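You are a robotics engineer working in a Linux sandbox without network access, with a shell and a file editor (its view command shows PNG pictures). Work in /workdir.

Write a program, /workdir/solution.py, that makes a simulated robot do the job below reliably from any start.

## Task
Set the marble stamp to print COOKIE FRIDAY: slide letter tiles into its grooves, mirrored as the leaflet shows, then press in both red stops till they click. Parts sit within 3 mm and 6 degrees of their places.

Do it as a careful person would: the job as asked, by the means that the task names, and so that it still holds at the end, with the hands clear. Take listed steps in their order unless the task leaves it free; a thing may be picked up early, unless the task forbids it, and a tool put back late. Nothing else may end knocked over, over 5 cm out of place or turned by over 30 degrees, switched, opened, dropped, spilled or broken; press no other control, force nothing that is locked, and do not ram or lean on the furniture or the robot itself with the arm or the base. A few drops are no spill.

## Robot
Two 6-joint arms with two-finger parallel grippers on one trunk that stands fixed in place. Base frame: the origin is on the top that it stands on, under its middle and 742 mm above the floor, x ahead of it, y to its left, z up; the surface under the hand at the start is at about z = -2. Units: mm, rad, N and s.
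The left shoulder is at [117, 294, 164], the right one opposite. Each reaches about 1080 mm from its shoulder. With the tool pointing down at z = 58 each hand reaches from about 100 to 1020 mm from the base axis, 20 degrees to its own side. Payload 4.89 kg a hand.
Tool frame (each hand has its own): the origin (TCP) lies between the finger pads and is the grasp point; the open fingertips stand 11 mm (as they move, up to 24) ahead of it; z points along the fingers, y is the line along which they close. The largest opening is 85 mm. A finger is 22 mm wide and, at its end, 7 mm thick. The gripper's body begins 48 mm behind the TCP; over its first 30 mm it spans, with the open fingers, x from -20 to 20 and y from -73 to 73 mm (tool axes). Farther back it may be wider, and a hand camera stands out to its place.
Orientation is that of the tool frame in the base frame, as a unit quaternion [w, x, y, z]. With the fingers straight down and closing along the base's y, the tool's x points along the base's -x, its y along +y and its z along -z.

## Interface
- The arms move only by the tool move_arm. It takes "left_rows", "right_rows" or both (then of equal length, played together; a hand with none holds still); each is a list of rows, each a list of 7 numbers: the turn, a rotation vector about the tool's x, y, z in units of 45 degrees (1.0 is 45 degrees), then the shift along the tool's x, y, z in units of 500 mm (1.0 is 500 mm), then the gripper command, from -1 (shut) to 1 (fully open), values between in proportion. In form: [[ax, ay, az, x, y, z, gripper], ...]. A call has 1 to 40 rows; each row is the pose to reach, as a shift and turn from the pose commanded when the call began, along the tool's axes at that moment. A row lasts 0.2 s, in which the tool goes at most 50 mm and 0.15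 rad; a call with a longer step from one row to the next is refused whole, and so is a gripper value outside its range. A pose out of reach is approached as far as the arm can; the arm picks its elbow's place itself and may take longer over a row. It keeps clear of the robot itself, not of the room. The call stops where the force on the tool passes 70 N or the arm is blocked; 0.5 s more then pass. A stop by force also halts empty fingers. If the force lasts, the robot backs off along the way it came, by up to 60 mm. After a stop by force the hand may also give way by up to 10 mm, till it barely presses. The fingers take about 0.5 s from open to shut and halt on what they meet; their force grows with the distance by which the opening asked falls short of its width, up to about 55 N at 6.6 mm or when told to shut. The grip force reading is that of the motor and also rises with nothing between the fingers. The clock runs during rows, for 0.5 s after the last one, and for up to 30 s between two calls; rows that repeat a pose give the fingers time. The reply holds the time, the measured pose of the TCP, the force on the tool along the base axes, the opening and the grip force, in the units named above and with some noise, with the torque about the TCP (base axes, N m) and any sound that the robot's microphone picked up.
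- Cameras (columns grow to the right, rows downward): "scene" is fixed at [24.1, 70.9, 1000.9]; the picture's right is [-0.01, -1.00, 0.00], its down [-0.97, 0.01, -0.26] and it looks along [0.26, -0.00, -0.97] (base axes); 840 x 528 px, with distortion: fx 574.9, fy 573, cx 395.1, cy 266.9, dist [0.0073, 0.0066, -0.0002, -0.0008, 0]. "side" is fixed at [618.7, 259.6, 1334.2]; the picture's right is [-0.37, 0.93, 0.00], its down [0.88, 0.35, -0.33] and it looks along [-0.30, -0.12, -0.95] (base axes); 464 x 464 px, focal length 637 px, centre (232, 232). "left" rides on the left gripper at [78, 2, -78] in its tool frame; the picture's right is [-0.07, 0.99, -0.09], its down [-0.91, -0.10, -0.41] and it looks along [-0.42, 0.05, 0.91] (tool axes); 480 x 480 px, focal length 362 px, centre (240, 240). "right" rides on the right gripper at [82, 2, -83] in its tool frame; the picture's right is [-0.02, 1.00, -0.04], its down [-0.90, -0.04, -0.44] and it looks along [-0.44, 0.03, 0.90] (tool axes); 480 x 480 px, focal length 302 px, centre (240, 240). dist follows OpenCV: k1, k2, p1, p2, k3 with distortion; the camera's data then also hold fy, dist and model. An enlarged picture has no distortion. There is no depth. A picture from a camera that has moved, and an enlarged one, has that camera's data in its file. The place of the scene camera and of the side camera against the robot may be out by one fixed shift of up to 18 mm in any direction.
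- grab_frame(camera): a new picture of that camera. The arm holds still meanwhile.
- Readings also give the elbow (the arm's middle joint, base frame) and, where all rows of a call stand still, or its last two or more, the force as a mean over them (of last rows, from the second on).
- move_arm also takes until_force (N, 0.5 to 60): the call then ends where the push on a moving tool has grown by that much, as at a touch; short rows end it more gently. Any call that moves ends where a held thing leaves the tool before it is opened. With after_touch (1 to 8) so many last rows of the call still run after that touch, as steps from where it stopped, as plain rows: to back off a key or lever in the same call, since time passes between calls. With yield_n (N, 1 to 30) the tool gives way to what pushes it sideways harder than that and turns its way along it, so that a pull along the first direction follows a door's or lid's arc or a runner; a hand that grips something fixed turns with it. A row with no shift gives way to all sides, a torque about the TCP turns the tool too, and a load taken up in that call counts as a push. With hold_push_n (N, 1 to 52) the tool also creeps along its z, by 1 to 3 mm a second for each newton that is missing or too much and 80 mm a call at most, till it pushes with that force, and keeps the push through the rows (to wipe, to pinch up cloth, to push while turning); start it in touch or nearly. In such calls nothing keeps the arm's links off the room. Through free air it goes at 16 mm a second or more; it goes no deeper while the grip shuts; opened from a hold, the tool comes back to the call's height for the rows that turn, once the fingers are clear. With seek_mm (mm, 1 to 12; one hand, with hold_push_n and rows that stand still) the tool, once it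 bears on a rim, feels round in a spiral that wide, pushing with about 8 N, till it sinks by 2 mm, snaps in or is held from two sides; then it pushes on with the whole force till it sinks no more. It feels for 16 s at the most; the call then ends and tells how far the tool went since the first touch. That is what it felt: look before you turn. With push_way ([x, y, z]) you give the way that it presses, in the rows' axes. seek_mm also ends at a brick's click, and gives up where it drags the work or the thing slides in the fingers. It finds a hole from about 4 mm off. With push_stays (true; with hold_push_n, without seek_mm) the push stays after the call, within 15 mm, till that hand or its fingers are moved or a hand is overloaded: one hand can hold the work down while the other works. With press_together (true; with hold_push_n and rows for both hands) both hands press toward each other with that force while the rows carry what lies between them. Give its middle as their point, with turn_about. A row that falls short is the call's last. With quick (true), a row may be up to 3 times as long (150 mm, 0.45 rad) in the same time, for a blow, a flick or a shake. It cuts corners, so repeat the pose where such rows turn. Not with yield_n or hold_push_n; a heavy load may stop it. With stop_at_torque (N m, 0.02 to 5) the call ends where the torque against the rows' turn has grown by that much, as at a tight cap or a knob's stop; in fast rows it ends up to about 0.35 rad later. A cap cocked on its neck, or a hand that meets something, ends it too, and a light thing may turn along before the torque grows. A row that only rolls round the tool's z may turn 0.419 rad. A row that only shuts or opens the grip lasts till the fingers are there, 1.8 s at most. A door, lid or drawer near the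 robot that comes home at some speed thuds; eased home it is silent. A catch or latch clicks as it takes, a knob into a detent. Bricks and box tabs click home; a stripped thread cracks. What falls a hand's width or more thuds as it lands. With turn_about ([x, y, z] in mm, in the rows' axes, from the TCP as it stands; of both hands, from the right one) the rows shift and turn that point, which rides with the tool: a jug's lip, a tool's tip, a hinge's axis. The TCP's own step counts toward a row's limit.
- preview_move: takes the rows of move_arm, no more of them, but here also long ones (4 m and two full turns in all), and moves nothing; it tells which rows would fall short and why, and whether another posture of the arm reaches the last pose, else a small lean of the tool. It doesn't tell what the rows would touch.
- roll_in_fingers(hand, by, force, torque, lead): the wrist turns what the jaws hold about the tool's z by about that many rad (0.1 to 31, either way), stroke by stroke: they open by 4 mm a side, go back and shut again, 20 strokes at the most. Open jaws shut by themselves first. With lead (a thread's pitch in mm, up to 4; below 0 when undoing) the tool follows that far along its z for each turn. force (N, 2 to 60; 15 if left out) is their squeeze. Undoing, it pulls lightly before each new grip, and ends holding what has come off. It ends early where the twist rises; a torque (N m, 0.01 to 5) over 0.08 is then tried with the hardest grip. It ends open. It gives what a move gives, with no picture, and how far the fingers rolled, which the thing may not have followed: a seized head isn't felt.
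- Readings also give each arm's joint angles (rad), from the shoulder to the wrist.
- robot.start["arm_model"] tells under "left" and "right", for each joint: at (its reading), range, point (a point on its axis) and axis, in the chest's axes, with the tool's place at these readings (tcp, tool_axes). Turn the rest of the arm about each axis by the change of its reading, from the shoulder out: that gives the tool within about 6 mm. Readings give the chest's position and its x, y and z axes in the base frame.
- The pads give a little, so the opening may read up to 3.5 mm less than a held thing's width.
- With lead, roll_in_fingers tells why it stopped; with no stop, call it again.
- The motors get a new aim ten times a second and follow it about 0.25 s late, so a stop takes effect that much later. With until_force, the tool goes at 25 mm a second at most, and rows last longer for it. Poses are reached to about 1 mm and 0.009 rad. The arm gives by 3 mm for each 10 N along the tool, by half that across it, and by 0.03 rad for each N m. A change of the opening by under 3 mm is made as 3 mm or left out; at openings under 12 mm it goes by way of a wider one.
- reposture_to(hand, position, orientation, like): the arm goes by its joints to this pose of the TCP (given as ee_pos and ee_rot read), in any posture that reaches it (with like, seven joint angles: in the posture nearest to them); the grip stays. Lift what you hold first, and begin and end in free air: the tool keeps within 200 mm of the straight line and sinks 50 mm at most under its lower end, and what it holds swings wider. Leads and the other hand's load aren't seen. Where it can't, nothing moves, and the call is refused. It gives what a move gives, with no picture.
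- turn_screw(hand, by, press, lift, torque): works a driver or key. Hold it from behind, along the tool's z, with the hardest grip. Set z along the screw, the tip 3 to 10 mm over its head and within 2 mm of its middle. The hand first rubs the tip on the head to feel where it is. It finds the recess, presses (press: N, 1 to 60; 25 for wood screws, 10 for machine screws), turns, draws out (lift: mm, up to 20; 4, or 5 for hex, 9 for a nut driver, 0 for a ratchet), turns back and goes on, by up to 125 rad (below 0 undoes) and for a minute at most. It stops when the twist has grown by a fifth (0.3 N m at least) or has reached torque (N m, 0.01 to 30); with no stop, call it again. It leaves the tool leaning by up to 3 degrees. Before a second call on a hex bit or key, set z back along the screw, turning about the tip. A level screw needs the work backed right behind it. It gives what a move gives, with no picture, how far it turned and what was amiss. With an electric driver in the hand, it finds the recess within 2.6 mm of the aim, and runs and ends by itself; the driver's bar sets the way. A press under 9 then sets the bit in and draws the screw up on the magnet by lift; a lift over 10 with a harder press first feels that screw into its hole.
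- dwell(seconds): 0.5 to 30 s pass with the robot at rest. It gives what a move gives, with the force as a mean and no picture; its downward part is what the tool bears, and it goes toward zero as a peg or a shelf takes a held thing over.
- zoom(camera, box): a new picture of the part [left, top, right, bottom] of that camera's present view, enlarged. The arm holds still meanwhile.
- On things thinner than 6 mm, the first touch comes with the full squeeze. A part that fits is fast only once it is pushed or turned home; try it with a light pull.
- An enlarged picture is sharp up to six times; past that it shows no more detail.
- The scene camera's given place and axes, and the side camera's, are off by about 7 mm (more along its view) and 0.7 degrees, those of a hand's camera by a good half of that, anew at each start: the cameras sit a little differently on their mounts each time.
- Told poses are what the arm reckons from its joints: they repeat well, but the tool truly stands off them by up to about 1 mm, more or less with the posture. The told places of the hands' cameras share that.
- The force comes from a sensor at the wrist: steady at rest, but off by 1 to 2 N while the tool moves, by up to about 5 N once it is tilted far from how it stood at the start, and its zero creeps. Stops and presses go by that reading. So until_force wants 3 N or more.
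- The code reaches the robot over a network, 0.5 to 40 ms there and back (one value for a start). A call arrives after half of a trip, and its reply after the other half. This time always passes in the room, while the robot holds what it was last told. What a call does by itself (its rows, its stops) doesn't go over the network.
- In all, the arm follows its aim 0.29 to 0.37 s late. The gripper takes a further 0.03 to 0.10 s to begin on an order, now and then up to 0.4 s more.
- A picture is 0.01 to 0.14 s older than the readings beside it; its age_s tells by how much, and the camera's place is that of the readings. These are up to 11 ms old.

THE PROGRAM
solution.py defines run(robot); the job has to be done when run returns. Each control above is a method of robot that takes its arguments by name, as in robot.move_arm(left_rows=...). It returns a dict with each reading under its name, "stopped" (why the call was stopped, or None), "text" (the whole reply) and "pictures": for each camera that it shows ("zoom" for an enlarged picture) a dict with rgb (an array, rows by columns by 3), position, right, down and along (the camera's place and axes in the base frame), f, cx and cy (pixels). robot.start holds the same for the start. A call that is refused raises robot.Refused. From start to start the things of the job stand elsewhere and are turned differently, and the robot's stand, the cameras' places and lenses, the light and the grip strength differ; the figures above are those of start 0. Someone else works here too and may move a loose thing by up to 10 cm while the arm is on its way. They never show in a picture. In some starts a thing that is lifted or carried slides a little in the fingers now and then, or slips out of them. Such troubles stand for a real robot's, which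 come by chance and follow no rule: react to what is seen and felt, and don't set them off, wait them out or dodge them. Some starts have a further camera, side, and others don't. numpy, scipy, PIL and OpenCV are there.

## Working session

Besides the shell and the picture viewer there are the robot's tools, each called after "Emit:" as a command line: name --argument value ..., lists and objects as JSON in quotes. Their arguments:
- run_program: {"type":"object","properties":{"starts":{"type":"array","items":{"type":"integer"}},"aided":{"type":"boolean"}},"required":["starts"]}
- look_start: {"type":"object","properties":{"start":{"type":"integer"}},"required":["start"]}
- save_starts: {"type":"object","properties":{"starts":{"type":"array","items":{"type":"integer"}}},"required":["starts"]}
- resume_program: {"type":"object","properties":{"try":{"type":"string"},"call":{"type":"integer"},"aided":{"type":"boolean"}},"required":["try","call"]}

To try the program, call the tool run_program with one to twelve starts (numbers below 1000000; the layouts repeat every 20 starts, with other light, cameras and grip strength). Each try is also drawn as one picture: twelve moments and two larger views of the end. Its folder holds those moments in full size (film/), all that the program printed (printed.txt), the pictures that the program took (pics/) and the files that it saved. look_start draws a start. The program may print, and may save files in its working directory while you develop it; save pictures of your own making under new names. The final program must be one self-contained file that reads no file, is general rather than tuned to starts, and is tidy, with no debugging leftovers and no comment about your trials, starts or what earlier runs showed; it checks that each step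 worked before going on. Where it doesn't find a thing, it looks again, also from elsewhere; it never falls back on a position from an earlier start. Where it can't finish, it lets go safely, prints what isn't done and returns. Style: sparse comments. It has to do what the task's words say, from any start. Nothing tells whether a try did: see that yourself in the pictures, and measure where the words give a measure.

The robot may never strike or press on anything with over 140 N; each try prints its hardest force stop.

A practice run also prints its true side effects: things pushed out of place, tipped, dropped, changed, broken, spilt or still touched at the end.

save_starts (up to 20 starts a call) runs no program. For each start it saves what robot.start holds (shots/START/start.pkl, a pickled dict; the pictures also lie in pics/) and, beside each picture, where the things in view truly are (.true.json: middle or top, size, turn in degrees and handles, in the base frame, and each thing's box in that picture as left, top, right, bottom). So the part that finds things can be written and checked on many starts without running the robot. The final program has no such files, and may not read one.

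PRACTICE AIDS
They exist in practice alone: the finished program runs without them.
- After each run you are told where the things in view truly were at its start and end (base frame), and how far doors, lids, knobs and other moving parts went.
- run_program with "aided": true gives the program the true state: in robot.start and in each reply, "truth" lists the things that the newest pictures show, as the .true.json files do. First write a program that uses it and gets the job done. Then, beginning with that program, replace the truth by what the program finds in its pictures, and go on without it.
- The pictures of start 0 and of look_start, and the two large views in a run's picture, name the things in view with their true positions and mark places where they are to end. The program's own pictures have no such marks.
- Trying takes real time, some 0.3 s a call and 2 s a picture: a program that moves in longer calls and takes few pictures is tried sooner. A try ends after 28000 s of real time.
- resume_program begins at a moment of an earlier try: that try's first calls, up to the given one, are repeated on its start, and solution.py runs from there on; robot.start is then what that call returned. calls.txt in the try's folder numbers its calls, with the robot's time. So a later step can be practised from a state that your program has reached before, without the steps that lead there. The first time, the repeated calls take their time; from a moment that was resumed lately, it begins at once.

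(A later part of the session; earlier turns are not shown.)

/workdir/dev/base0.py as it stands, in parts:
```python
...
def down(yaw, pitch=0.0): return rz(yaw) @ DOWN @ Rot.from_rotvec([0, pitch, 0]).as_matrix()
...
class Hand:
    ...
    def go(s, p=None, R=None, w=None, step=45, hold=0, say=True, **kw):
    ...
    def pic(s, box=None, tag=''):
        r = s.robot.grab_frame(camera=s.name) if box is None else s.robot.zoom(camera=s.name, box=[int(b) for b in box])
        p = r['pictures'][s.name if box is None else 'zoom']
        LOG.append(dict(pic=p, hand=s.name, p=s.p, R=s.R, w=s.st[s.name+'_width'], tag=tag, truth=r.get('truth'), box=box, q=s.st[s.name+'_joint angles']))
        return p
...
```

```bash
cd /workdir; cat dev/base0.py > solution.py; cat >> solution.py <<'E'
def run(robot):
    st = dict(robot.start)
    L, R = Hand(robot, 'left', st), Hand(robot, 'right', st)
    R.go([558, -52, 330], say=False); L.go([444, 286, 470], w=30, say=False)
    R.go([340, -50, 300], w=0, say=False); p0 = np.array([340, 56, 70.]); R.go(p0, down(-1.66), say=False)
    for ax in (0, 1, 2):
        o = []
        for d in list(np.arange(0, 2.1, .2)) + list(np.arange(1.8, -.1, -.2)):
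            R.go(p0 + np.eye(3)[ax] * d, say=False); o.append(R.p - p0)
        print(ax); [print('  ', ' '.join('%4.1f' % v for v in r)) for r in np.array(o).T]
    R.go(p0 + [0, 0, 30], say=False); R.go(p0 + [0, 40, 30], say=False)
    o = [R.p - R.cp]
    for k in range(3):
        p = R.pic(); o.append(p['position'] - R.cp)
    st.update(robot.dwell(seconds=1)); o.append(R.p - R.cp); o.append(R.pic()['position'] - R.cp); print(np.round(o, 1).tolist())
    R.go(p0, say=False)
    R.go(p0 - [0, 0, 20], until_force=5); R.go(hold=3); R.go(R.cp + [0, 0, 1], hold=3); R.go(R.cp + [0, 0, 10], hold=3)
    R.go(p0 - [0, 0, 20], until_force=5, step=1.5); R.go(hold=3); R.go(R.cp + [0, 0, 10], hold=3)
    R.go(R.cp - [0, 0, 8], say=False); R.go(hold=10, hold_push_n=3); R.go(hold=3); R.go(R.cp + [0, 0, 10], hold=3)
E
python3 - <<'E'
import json,numpy as np
def R(a): return np.array([[np.cos(a),-np.sin(a)],[np.sin(a),np.cos(a)]])
def rect(x0,x1,y0,y1): 
    t=np.linspace(0,1,12)[:,None]; c=np.array([[x0,y0],[x1,y0],[x1,y1],[x0,y1],[x0,y0]]); return np.vstack([c[i]*(1-t)+c[i+1]*t for i in range(4)])
out=[]
for i in list(range(15))+[35,16,17,18,19]:
    T=[x for x in json.load(open(f'/workdir/shots/{i}/pics/000_scene.true.json'))['things'] if 'tile' in x['name'] or 'stop' in x['name']]
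    s=T[0]['size'][1]/24.2
    for t in T:
        if 'stop' in t['name']: continue
        r=[]
        for off in (4,0,-4):
            h=9.2*s+2.5; res=[]
            for F in (rect(off-11,off+11,h,h+7.5),rect(off-7.5,off+7.5,h,h+14)):
                F=np.vstack([F,F*[1,-1]])@R(np.radians(t['yaw'])).T+t['centre'][:2]; c=99
                for o in T:
                    if o is t: continue
                    q=(F-o['centre'][:2])@R(np.radians(o['yaw']))
                    d=np.linalg.norm(q,axis=1)-8.2*s if 'stop' in o['name'] else (abs(q)-[8.7*s,9.2*s]).max(1)
                    c=min(c,d.min())
                res.append(round(float(c),1))
            r.append(res)
        out.append((min(r[0]),i,t['name'][7],r))
for o in sorted(out)[:12]: print(o)
E
```

```text
(-1.4, 14, 'r', [[4.7, -1.4], [5.0, 0.9], [6.4, 4.2]])
(-0.7, 14, 'c', [[5.3, -0.7], [5.3, -0.7], [5.3, 2.2]])
(0.7, 8, 'e', [[6.9, 0.7], [7.3, 1.1], [7.6, 4.2]])
(1.8, 19, 'i', [[3.3, 1.8], [6.3, 4.8], [9.4, 7.9]])
(2.4, 35, 'a', [[7.3, 2.4], [7.3, 2.5], [7.3, 2.5]])
(2.7, 7, 'e', [[7.7, 2.7], [7.7, 2.6], [7.7, 2.6]])
(2.9, 7, 'i', [[7.6, 2.9], [7.6, 2.8], [7.6, 4.0]])
(3.0, 19, 'f', [[8.7, 3.0], [8.7, 3.0], [8.7, 6.8]])
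(3.3, 35, 'c', [[7.6, 3.3], [9.4, 5.0], [11.1, 6.8]])
(3.5, 5, 'o', [[8.4, 3.5], [8.4, 4.9], [10.6, 7.2]])
(3.6, 10, 'a', [[8.9, 3.6], [8.9, 3.6], [8.9, 3.7]])
(3.7, 17, 'a', [[3.7, 4.0], [6.9, 7.9], [10.3, 11.9]])
```

Emit:
run_program --starts '[0]' --aided true

```text
start 0: the program ran to its end; ended at 86 s after 86 calls; force stops 0; side effects: none; picture: runs/007_start0/film.png
truly, at the start (base frame, mm): letter e tile middle [330.0, 310.0, 21.0], turned -54.0 degrees; letter i tile middle [157.0, -238.0, 21.0], turned -11.0 degrees; letter k tile middle [276.0, 277.0, 21.0], turned -33.0 degrees; letter o tile middle [292.0, 324.0, 21.0], turned -6.0 degrees; letter o tile middle [223.0, 278.0, 21.0], turned 172.0 degrees; letter c tile middle [280.0, -274.0, 21.0], turned 71.0 degrees; letter y tile middle [308.0, -139.0, 21.0], turned -47.0 degrees; letter a tile middle [266.0, -146.0, 21.0], turned 105.0 degrees; letter d tile middle [366.0, 335.0, 21.0], turned 178.0 degrees; letter i tile middle [216.0, -272.0, 21.0], turned 104.0 degrees; letter r tile middle [291.0, 368.0, 21.0], turned -44.0 degrees; letter f tile middle [244.0, -216.0, 21.0], turned -131.0 degrees; red stop middle [241.0, 318.0, 18.0], turned -83.0 degrees; red stop middle [189.0, -195.0, 18.0], turned -103.0 degrees; cookie stamp leaflet middle [592.0, 115.0, 124.0], turned -108.0 degrees; marble cookie stamp middle [341.0, 56.0, 16.0], turned -95.0 degrees
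truly, at the end (base frame, mm): letter e tile middle [330.0, 310.0, 21.0], turned -54.0 degrees; letter i tile middle [157.0, -238.0, 21.0], turned -11.0 degrees; letter k tile middle [276.0, 277.0, 21.0], turned -33.0 degrees; letter o tile middle [292.0, 324.0, 21.0], turned -6.0 degrees; letter o tile middle [223.0, 278.0, 21.0], turned 172.0 degrees; letter c tile middle [280.0, -274.0, 21.0], turned 71.0 degrees; letter y tile middle [308.0, -139.0, 21.0], turned -47.0 degrees; letter a tile middle [266.0, -146.0, 21.0], turned 105.0 degrees; letter d tile middle [366.0, 335.0, 21.0], turned 178.0 degrees; letter i tile middle [216.0, -272.0, 21.0], turned 104.0 degrees; letter r tile middle [291.0, 368.0, 21.0], turned -44.0 degrees; letter f tile middle [244.0, -216.0, 21.0], turned -131.0 degrees; red stop middle [241.0, 318.0, 18.0], turned -83.0 degrees; red stop middle [189.0, -195.0, 18.0], turned -103.0 degrees; marble cookie stamp middle [341.0, 56.0, 16.0], turned -95.0 degrees; letter t tile middle [337.0, 245.0, 21.0], turned -101.0 degrees
-0.7, -0.5, -0.5], [7.7, 81.4, 81.8]]
right t 68.9 to [340.  56.  50.] err [-0.2 -0.4  8.3] [-0.0013  0.0015  0.0029] F [-0.4, -0.4, 1.8] w 0.0 44.5 stopped in row 1 (right hand): the force on the tool changed by as much as was asked; the commanded pose now lies on the row's line, as far along as the tool got {'stopped in row 1 (right hand)': "the force on the tool changed by as much as was asked; the commanded pose now lies on the row's line, as far along as the tool got"}
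right t 70.4 to [339.8  55.6  58.3] err [0. 0. 0.] [-0.0013  0.0015  0.0029] F [-0.2, 0.0, 1.2] w 0.0 44.9 None {'left_mean force': [0.14, 0.45, 0.45], 'right_mean force': [-0.12, -0.18, 1.26]}
right t 71.9 to [339.8  55.6  59.3] err [ 0.1  0.1 -0.2] [-0.0013  0.0015  0.0029] F [-0.1, 0.1, 0.4] w 0.0 43.7 None {'left_mean force': [0.1, 0.43, 0.43], 'right_mean force': [-0.22, 0.02, 0.64]}
right t 73.4 to [339.8  55.6  69.3] err [ 0.3  0.1 -0.2] [-0.0013  0.0015  0.0029] F [-0.2, -0.1, -0.3] w 0.0 43.7 None {'left_mean force': [0.13, 0.47, 0.41], 'right_mean force': [-0.18, -0.09, -0.19]}
right t 75.9 to [340.  56.  50.] err [ 0.1 -0.2  8.1] [-0.0013  0.0015  0.0029] F [-0.2, 0.4, 0.9] w 0.0 45.0 stopped in row 10 (right hand): the force on the tool changed by as much as was asked; the commanded pose now lies on the row's line, as far along as the tool got {'stopped in row 10 (right hand)': "the force on the tool changed by as much as was asked; the commanded pose now lies on the row's line, as far along as the tool got"}
right t 77.4 to [340.1  55.8  58.1] err [0. 0. 0.] [-0.0013  0.0015  0.0029] F [0.0, 0.3, 0.4] w 0.0 44.4 None {'left_mean force': [0.07, 0.46, 0.37], 'right_mean force': [-0.1, 0.21, 0.57]}
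right t 78.9 to [340.1  55.8  68.1] err [-0.1 -0.1  0.2] [-0.0013  0.0015  0.0029] F [-0.1, 0.0, -0.2] w 0.0 44.0 None {'left_mean force': [0.1, 0.5, 0.39], 'right_mean force': [-0.19, -0.07, -0.11]}
right t 82.6 to [340.1  55.8  60.1] err [ 0.1  0.2 -2. ] [0.     0.     0.0029] F [-0.4, -0.6, 3.0] w 0.0 44.9 None {'left_mean force': [0.12, 0.47, 0.4], 'right_mean force': [-0.27, -0.38, 2.49]}
right t 84.1 to [340.1  55.8  60.1] err [ 0.1  0.2 -2. ] [0.     0.     0.0029] F [-0.6, -0.3, 2.9] w 0.0 44.4 None {'left_mean force': [0.11, 0.48, 0.39], 'right_mean force': [-0.43, -0.42, 2.85]}
right t 85.6 to [340.1  55.8  70.1] err [ 0.1 -0.1 -3.1] [-0.0013  0.0015  0.0029] F [0.0, -0.1, -0.3] w 0.0 44.0 None {'left_mean force': [0.08, 0.49, 0.39], 'right_mean force': [0.1, 0.0, -0.34]}
```

```bash
cd /workdir; d=$(ls -d runs/* | tail -1); head -13 $d/printed.txt; grep '^right' $d/printed.txt | sed -E "s/'left_mean force': \[[^]]*\],? ?//; s/(err \[[^]]*\]) \[[^]]*\]/\1/; s/^right //; s/'right_mean force'/m/; s/ +/ /g; s/F \[[^]]*\] (.*m:)/\1/" | cut -c1-250 | head -4
```

```text
0
   -0.6  0.5  0.6  0.6  0.6  0.6  1.4  1.5  1.4  1.5  1.5  1.5  1.5  1.5  1.5  1.5  0.5  0.5  0.5  0.5  0.5
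    0.1  0.0  0.0  0.0  0.0  0.0 -0.1 -0.1 -0.1 -0.1 -0.1 -0.1 -0.1 -0.1 -0.1  0.0  0.0  0.0  0.0  0.0  0.0
   -0.3 -0.2 -0.2 -0.2 -0.2 -0.2 -0.2 -0.2 -0.2 -0.2 -0.2 -0.2 -0.2 -0.2 -0.2 -0.2 -0.2 -0.2 -0.2 -0.2 -0.2
1
    0.5  0.5  0.5  0.5  0.5  0.4  0.5  0.5  0.5  0.5  0.4  0.5  0.5  0.7  0.6  0.6  0.6  0.6  0.6  0.5  0.5
    0.0  0.0  0.0  0.0  0.0  1.1  1.1  1.1  1.1  1.1  2.1  2.1  2.1  1.0  1.0  1.0  1.0  1.0  0.2  0.2  0.2
   -0.2 -0.2 -0.2 -0.2 -0.2 -0.2 -0.2 -0.2 -0.2 -0.2 -0.2 -0.2 -0.2 -0.3 -0.3 -0.3 -0.3 -0.3 -0.2 -0.2 -0.2
2
    0.5 -0.4 -0.1 -0.1 -0.1  0.0  0.0  0.0  0.0  0.0 -0.2 -0.1 -0.1  0.1  0.1  0.1  0.1  0.1 -0.1 -0.1 -0.2
    0.2 -0.2 -0.2 -0.2 -0.2  0.1  0.1  0.1  0.1  0.1 -0.1 -0.1 -0.1  0.1  0.0  0.0  0.0  0.0  0.2  0.2  0.2
   -0.2  0.7  0.5  0.5  0.5  1.3  1.3  1.3  1.3  1.3  2.4  2.4  2.4  1.3  1.3  1.3  1.3  1.3  0.4  0.4  0.4
[[-0.8, -0.5, -0.4], [7.7, 81.6, 81.6], [7.7, 81.7, 81.6], [7.7, 81.7, 81.6], [-0.7, -0.5, -0.5], [7.7, 81.4, 81.8]]
t 68.9 to [340. 56. 50.] err [-0.2 -0.4 8.3] F [-0.4, -0.4, 1.8] w 0.0 44.5 stopped in row 1 (right hand): the force on the tool changed by as much as was asked; the commanded pose now lies on the row's line, as far along as the tool got {'stopped in
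t 70.4 to [339.8 55.6 58.3] err [0. 0. 0.] w 0.0 44.9 None {m: [-0.12, -0.18, 1.26]}
t 71.9 to [339.8 55.6 59.3] err [ 0.1 0.1 -0.2] w 0.0 43.7 None {m: [-0.22, 0.02, 0.64]}
t 73.4 to [339.8 55.6 69.3] err [ 0.3 0.1 -0.2] w 0.0 43.7 None {m: [-0.18, -0.09, -0.19]}
```

```bash
cd /workdir; cat dev/base0.py > solution.py; cat >> solution.py <<'E'
def run(robot):
    st = dict(robot.start)
    L, R = Hand(robot, 'left', st), Hand(robot, 'right', st)
    R.go([558, -52, 330], say=False); L.go([444, 286, 470], w=30, say=False)
    R.go([340, -50, 300], w=0, say=False); p0 = np.array([340, 56, 70.]); R.go(p0, down(-1.66), say=False)
    def hop(p, h):
        rows = [[0, 0, 0, *map(float, R.cR.T @ (q - R.cp) / 500), R.g] for q in (p + [0, 0, h], p + [0, 0, h], p)]
        st.update(robot.move_arm(right_rows=rows)); R.cp = p
    for h in (2.5, 5):
      for ax in (0, 1, 2):
        o = []
        for d in list(np.arange(0, 2.1, .2)) + list(np.arange(1.6, -.1, -.4)):
            hop(p0 + np.eye(3)[ax] * d, h); o.append(R.p - R.cp)
        print(h, ax); [print(' '.join('%4.1f' % v for v in r)) for r in np.array(o).T]
E
```

```text
(no output)
```

Emit:
run_program --starts '[0]' --aided true

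```text
start 0: the program ran to its end; ended at 131 s after 100 calls; force stops 0; side effects: none; picture: runs/008_start0/film.png
truly, at the start (base frame, mm): letter e tile middle [330.0, 310.0, 21.0], turned -54.0 degrees; letter i tile middle [157.0, -238.0, 21.0], turned -11.0 degrees; letter k tile middle [276.0, 277.0, 21.0], turned -33.0 degrees; letter o tile middle [292.0, 324.0, 21.0], turned -6.0 degrees; letter o tile middle [223.0, 278.0, 21.0], turned 172.0 degrees; letter c tile middle [280.0, -274.0, 21.0], turned 71.0 degrees; letter y tile middle [308.0, -139.0, 21.0], turned -47.0 degrees; letter a tile middle [266.0, -146.0, 21.0], turned 105.0 degrees; letter d tile middle [366.0, 335.0, 21.0], turned 178.0 degrees; letter i tile middle [216.0, -272.0, 21.0], turned 104.0 degrees; letter r tile middle [291.0, 368.0, 21.0], turned -44.0 degrees; letter f tile middle [244.0, -216.0, 21.0], turned -131.0 degrees; red stop middle [241.0, 318.0, 18.0], turned -83.0 degrees; red stop middle [189.0, -195.0, 18.0], turned -103.0 degrees; cookie stamp leaflet middle [592.0, 115.0, 124.0], turned -108.0 degrees; tumbler middle [454.0, -179.0, 44.0], turned 32.0 degrees
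truly, at the end (base frame, mm): letter e tile middle [330.0, 310.0, 21.0], turned -54.0 degrees; letter i tile middle [157.0, -238.0, 21.0], turned -11.0 degrees; letter k tile middle [276.0, 277.0, 21.0], turned -33.0 degrees; letter o tile middle [292.0, 324.0, 21.0], turned -6.0 degrees; letter o tile middle [223.0, 278.0, 21.0], turned 172.0 degrees; letter c tile middle [280.0, -274.0, 21.0], turned 71.0 degrees; letter y tile middle [308.0, -139.0, 21.0], turned -47.0 degrees; letter a tile middle [266.0, -146.0, 21.0], turned 105.0 degrees; letter d tile middle [366.0, 335.0, 21.0], turned 178.0 degrees; letter i tile middle [216.0, -272.0, 21.0], turned 104.0 degrees; letter r tile middle [291.0, 368.0, 21.0], turned -44.0 degrees; letter f tile middle [244.0, -216.0, 21.0], turned -131.0 degrees; red stop middle [241.0, 318.0, 18.0], turned -83.0 degrees; red stop middle [189.0, -195.0, 18.0], turned -103.0 degrees; marble cookie stamp middle [341.0, 56.0, 16.0], turned -95.0 degrees; letter t tile middle [337.0, 245.0, 21.0], turned -101.0 degrees
2.5 0
 0.5  0.2  0.0 -0.3  0.3  0.0 -0.2  0.2 -0.2  0.4 -0.1  0.3  0.6  0.1  0.4 -0.3
 0.1  0.0  0.0 -0.1 -0.2 -0.2 -0.2 -0.3 -0.3 -0.3 -0.4 -0.4 -0.4 -0.6 -0.6 -0.4
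 0.3  0.0 -0.1  0.2  0.3  0.1  0.1  0.3  0.1 -0.1  0.4  0.2  0.0  0.5  0.3  0.1
2.5 1
-0.4  0.1 -0.1 -0.1 -0.3 -0.3 -0.4  0.1  0.1  0.0  0.0  0.0 -0.1 -0.2 -0.3 -0.3
-0.4  0.1 -0.1 -0.4  0.2 -0.1 -0.3  0.0 -0.2 -0.5  0.1 -0.5 -0.2  0.2 -0.2  0.1
-0.1  0.4  0.1  0.0 -0.1  0.2  0.0  0.0 -0.1  0.2  0.0  0.1  0.6  0.4  0.2  0.1
2.5 2
-0.4  0.2  0.0 -0.1 -0.2 -0.2 -0.5  0.5  0.2  0.2  0.0  0.1  0.0 -0.1 -0.2 -0.2
 0.1  0.0  0.0  0.0 -0.1 -0.1 -0.3 -0.5 -0.5 -0.5 -0.6  0.2  0.1  0.1 -0.1 -0.1
 0.3  0.7  0.3  0.3  0.6  0.2  0.3  0.0  0.4  0.0  0.3  0.2  0.3  0.5  0.3  0.2
5 0
 0.6  0.2 -0.1 -0.4  0.3 -0.1 -0.3  0.1 -0.3  0.1 -0.1  0.1  0.5  0.0  0.3 -0.2
-0.3 -0.4 -0.5 -0.5 -0.4 -0.5 -0.5 -0.6 -0.6 -0.6 -0.7 -0.1 -0.1 -0.1 -0.1 -0.2
 0.3  0.0  0.3  0.1  0.0 -0.3  0.4 -0.1  0.2  0.1  0.4  0.5  0.3  0.3  0.2  0.3
5 1
-0.3  0.4  0.0 -0.1 -0.3 -0.4 -0.5  0.1  0.1  0.0  0.0 -0.1 -0.2 -0.3 -0.4 -0.5
-0.3 -0.5 -0.3 -0.5 -0.1 -0.4 -0.7  0.1 -0.2 -0.4 -0.6 -0.3  0.1 -0.5 -0.1  0.2
 0.4  0.3  0.1  0.4  0.1  0.2  0.6  0.4  0.6  0.3  0.4  0.6  0.9  0.4  0.7  0.4
5 2
 0.0 -0.3 -0.4  0.5  0.3  0.2  0.1  0.0 -0.2 -0.3 -0.4 -0.4  0.2  0.2  0.0  0.1
 0.1  0.1  0.0 -0.3 -0.2 -0.2 -0.3 -0.3 -0.5 -0.5 -0.6 -0.6 -0.5 -0.6 -0.4  0.4
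 0.3  0.7  0.2  0.3  0.4  0.2  0.4  0.6  0.8  0.3  0.7  0.7  0.3  0.3  0.5  0.3
```

```bash
cd /workdir && ls -la . dev runs shots | head -100 && cat dev/base0.py && cat m.py
```

```text
.:
total 40
drwxr-xr-x  8 agent agent 4096 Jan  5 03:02 .
drwxr-xr-x 22 root  root  4096 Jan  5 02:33 ..
drwxr-xr-x  2 agent agent 4096 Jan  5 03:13 dev
-rw-r--r--  1 agent agent  827 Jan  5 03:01 m.py
drwxr-xr-x  2 agent agent 4096 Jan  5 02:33 pics
drwxr-xr-x  8 agent agent 4096 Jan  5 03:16 runs
drwxr-xr-x 27 agent agent 4096 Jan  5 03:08 shots
-rw-r--r--  1 agent agent 3573 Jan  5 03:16 solution.py
drwxr-xr-x  3 agent agent 4096 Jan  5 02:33 start0
drwxr-xr-x  2 agent agent 4096 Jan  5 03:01 v

dev:
total 32
drwxr-xr-x 2 agent agent 4096 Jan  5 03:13 .
drwxr-xr-x 8 agent agent 4096 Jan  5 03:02 ..
-rw-r--r-- 1 agent agent 2794 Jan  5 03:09 base0.py
-rw-r--r-- 1 agent agent 6977 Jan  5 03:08 fitdim.py
-rw-r--r-- 1 agent agent 1736 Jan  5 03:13 letters.py
-rw-r--r-- 1 agent agent  426 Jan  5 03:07 r2.py
-rw-r--r-- 1 agent agent 1311 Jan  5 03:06 rect.py

runs:
total 32
drwxr-xr-x 8 agent agent 4096 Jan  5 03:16 .
drwxr-xr-x 8 agent agent 4096 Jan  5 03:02 ..
drwxr-xr-x 4 agent agent 4096 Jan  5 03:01 002_start9
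drwxr-xr-x 4 agent agent 4096 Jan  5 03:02 003_start0
drwxr-xr-x 4 agent agent 4096 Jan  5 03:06 004_start0
drwxr-xr-x 4 agent agent 4096 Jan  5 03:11 006_start0
drwxr-xr-x 4 agent agent 4096 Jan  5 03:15 007_start0
drwxr-xr-x 4 agent agent 4096 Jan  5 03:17 008_start0

shots:
total 108
drwxr-xr-x 27 agent agent 4096 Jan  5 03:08 .
drwxr-xr-x  8 agent agent 4096 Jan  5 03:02 ..
drwxr-xr-x  3 agent agent 4096 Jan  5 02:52 0
drwxr-xr-x  3 agent agent 4096 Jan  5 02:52 1
drwxr-xr-x  3 agent agent 4096 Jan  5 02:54 10
drwxr-xr-x  3 agent agent 4096 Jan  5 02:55 11
drwxr-xr-x  3 agent agent 4096 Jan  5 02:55 12
drwxr-xr-x  3 agent agent 4096 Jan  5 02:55 13
drwxr-xr-x  3 agent agent 4096 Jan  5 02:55 14
drwxr-xr-x  3 agent agent 4096 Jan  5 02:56 16
drwxr-xr-x  3 agent agent 4096 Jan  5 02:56 17
drwxr-xr-x  3 agent agent 4096 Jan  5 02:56 18
drwxr-xr-x  3 agent agent 4096 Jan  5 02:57 19
drwxr-xr-x  3 agent agent 4096 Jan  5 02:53 2
drwxr-xr-x  3 agent agent 4096 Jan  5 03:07 20
drwxr-xr-x  3 agent agent 4096 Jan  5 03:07 23
drwxr-xr-x  3 agent agent 4096 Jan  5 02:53 3
drwxr-xr-x  3 agent agent 4096 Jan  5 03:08 31
drwxr-xr-x  3 agent agent 4096 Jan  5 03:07 33
drwxr-xr-x  3 agent agent 4096 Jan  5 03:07 35
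drwxr-xr-x  3 agent agent 4096 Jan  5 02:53 4
drwxr-xr-x  3 agent agent 4096 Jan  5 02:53 5
drwxr-xr-x  3 agent agent 4096 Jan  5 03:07 53
drwxr-xr-x  3 agent agent 4096 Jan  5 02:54 6
drwxr-xr-x  3 agent agent 4096 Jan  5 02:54 7
drwxr-xr-x  3 agent agent 4096 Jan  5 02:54 8
drwxr-xr-x  3 agent agent 4096 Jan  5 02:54 9
import numpy as np, cv2, pickle
from scipy.spatial.transform import Rotation as Rot

DOWN = np.diag([-1.0, 1.0, -1.0])
def rz(a): return Rot.from_rotvec([0, 0, a]).as_matrix()
def down(yaw, pitch=0.0): return rz(yaw) @ DOWN @ Rot.from_rotvec([0, pitch, 0]).as_matrix()
LOG=[]
class Hand:
    def __init__(s, robot, name, st):
        s.robot, s.name, s.st = robot, name, st
        s.g = 1.0
        s.cp, s.cR = s.p, s.R
    @property
    def p(s): return np.array(s.st[s.name + '_ee_pos'], float)
    @property
    def R(s):
        w, x, y, z = s.st[s.name + '_ee_rot']; return Rot.from_quat([x, y, z, w]).as_matrix()
    def rows(s, p, R, step=45, turn=0.14):
        d = s.cR.T @ (np.array(p) - s.cp); r = Rot.from_matrix(s.cR.T @ R).as_rotvec()
        n = int(max(1, np.ceil(np.linalg.norm(d) / step), np.ceil(np.linalg.norm(r) / turn)))
        return [[*(r * k / n / (np.pi / 4)), *(d * k / n / 500), s.g] for k in range(1, n + 1)]
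    def go(s, p=None, R=None, w=None, step=45, hold=0, say=True, **kw):
        p = s.cp if p is None else np.array(p, float); R = s.cR if R is None else R
        if w is not None: s.g = float(np.clip(w / 42.5 - 1, -1, 1))
        rows = s.rows(p, R, step); rows += [rows[-1]] * hold
        r = s.robot.move_arm(**{s.name + '_rows': [[float(x) for x in q] for q in rows]}, **kw)
        s.st.update(r)
        if r['stopped']: s.cp, s.cR = s.p, R
        else: s.cp, s.cR = p, R
        if say: print(s.name, 't', r['clock'], 'to', p.round(1), 'err', (s.p - p).round(2), Rot.from_matrix(s.R @ R.T).as_rotvec().round(4), 'F', r[s.name + '_contact_force'], 'w', r[s.name + '_width'], r[s.name + '_finger_force'], r['stopped'], {k: v for k, v in r.items() if k not in s.robot.start and 'allow' not in k})
        return r
    def pic(s, box=None, tag=''):
        r = s.robot.grab_frame(camera=s.name) if box is None else s.robot.zoom(camera=s.name, box=[int(b) for b in box])
        p = r['pictures'][s.name if box is None else 'zoom']
        LOG.append(dict(pic=p, hand=s.name, p=s.p, R=s.R, w=s.st[s.name+'_width'], tag=tag, truth=r.get('truth'), box=box, q=s.st[s.name+'_joint angles']))
        return p
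    def mount(s):
        c = s.robot.start['pictures'][s.name]; st = s.robot.start
        w, x, y, z = st[s.name + '_ee_rot']; R = Rot.from_quat([x, y, z, w]).as_matrix()
        return R.T @ (c['position'] - st[s.name + '_ee_pos']), R.T @ np.array([c['right'], c['down'], c['along']]).T, c['f']
    def at(s, X, half, tag=''):
        t, C, f = s.mount()
        q = (s.R @ C).T @ (np.array(X) - s.p - s.R @ t)
        u = 240 + f * q[:2] / q[2]; h = min(240,max(40, f * half / q[2]))
        u = np.clip(u, h, 480 - h)
        return s.pic([u[0] - h, u[1] - h, u[0] + h, u[1] + h], tag)
def save(): pickle.dump(LOG, open('log.pkl', 'wb'))
import sys,cv2,numpy as np
def montage(files,out,cols=2,scale=1.0,label=True):
    ims=[cv2.imread(f) if isinstance(f,str) else f for f in files]
    ims=[cv2.resize(i,None,fx=scale,fy=scale,interpolation=cv2.INTER_AREA if scale<1 else cv2.INTER_CUBIC) for i in ims]
    h=max(i.shape[0] for i in ims); w=max(i.shape[1] for i in ims)
    rows=(len(ims)+cols-1)//cols
    M=np.zeros((rows*h,cols*w,3),np.uint8)
    for k,i in enumerate(ims):
        if i.ndim==2: i=cv2.cvtColor(i,cv2.COLOR_GRAY2BGR)
        i=i.copy()
        if label and isinstance(files[k],str): cv2.putText(i,files[k].split('/')[-1],(5,15),0,0.5,(0,255,255),1)
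        M[k//cols*h:k//cols*h+i.shape[0],k%cols*w:k%cols*w+i.shape[1]]=i
    cv2.imwrite(out,M)
if __name__=='__main__':
    montage(sys.argv[4:],sys.argv[1],int(sys.argv[2]),float(sys.argv[3]))
```

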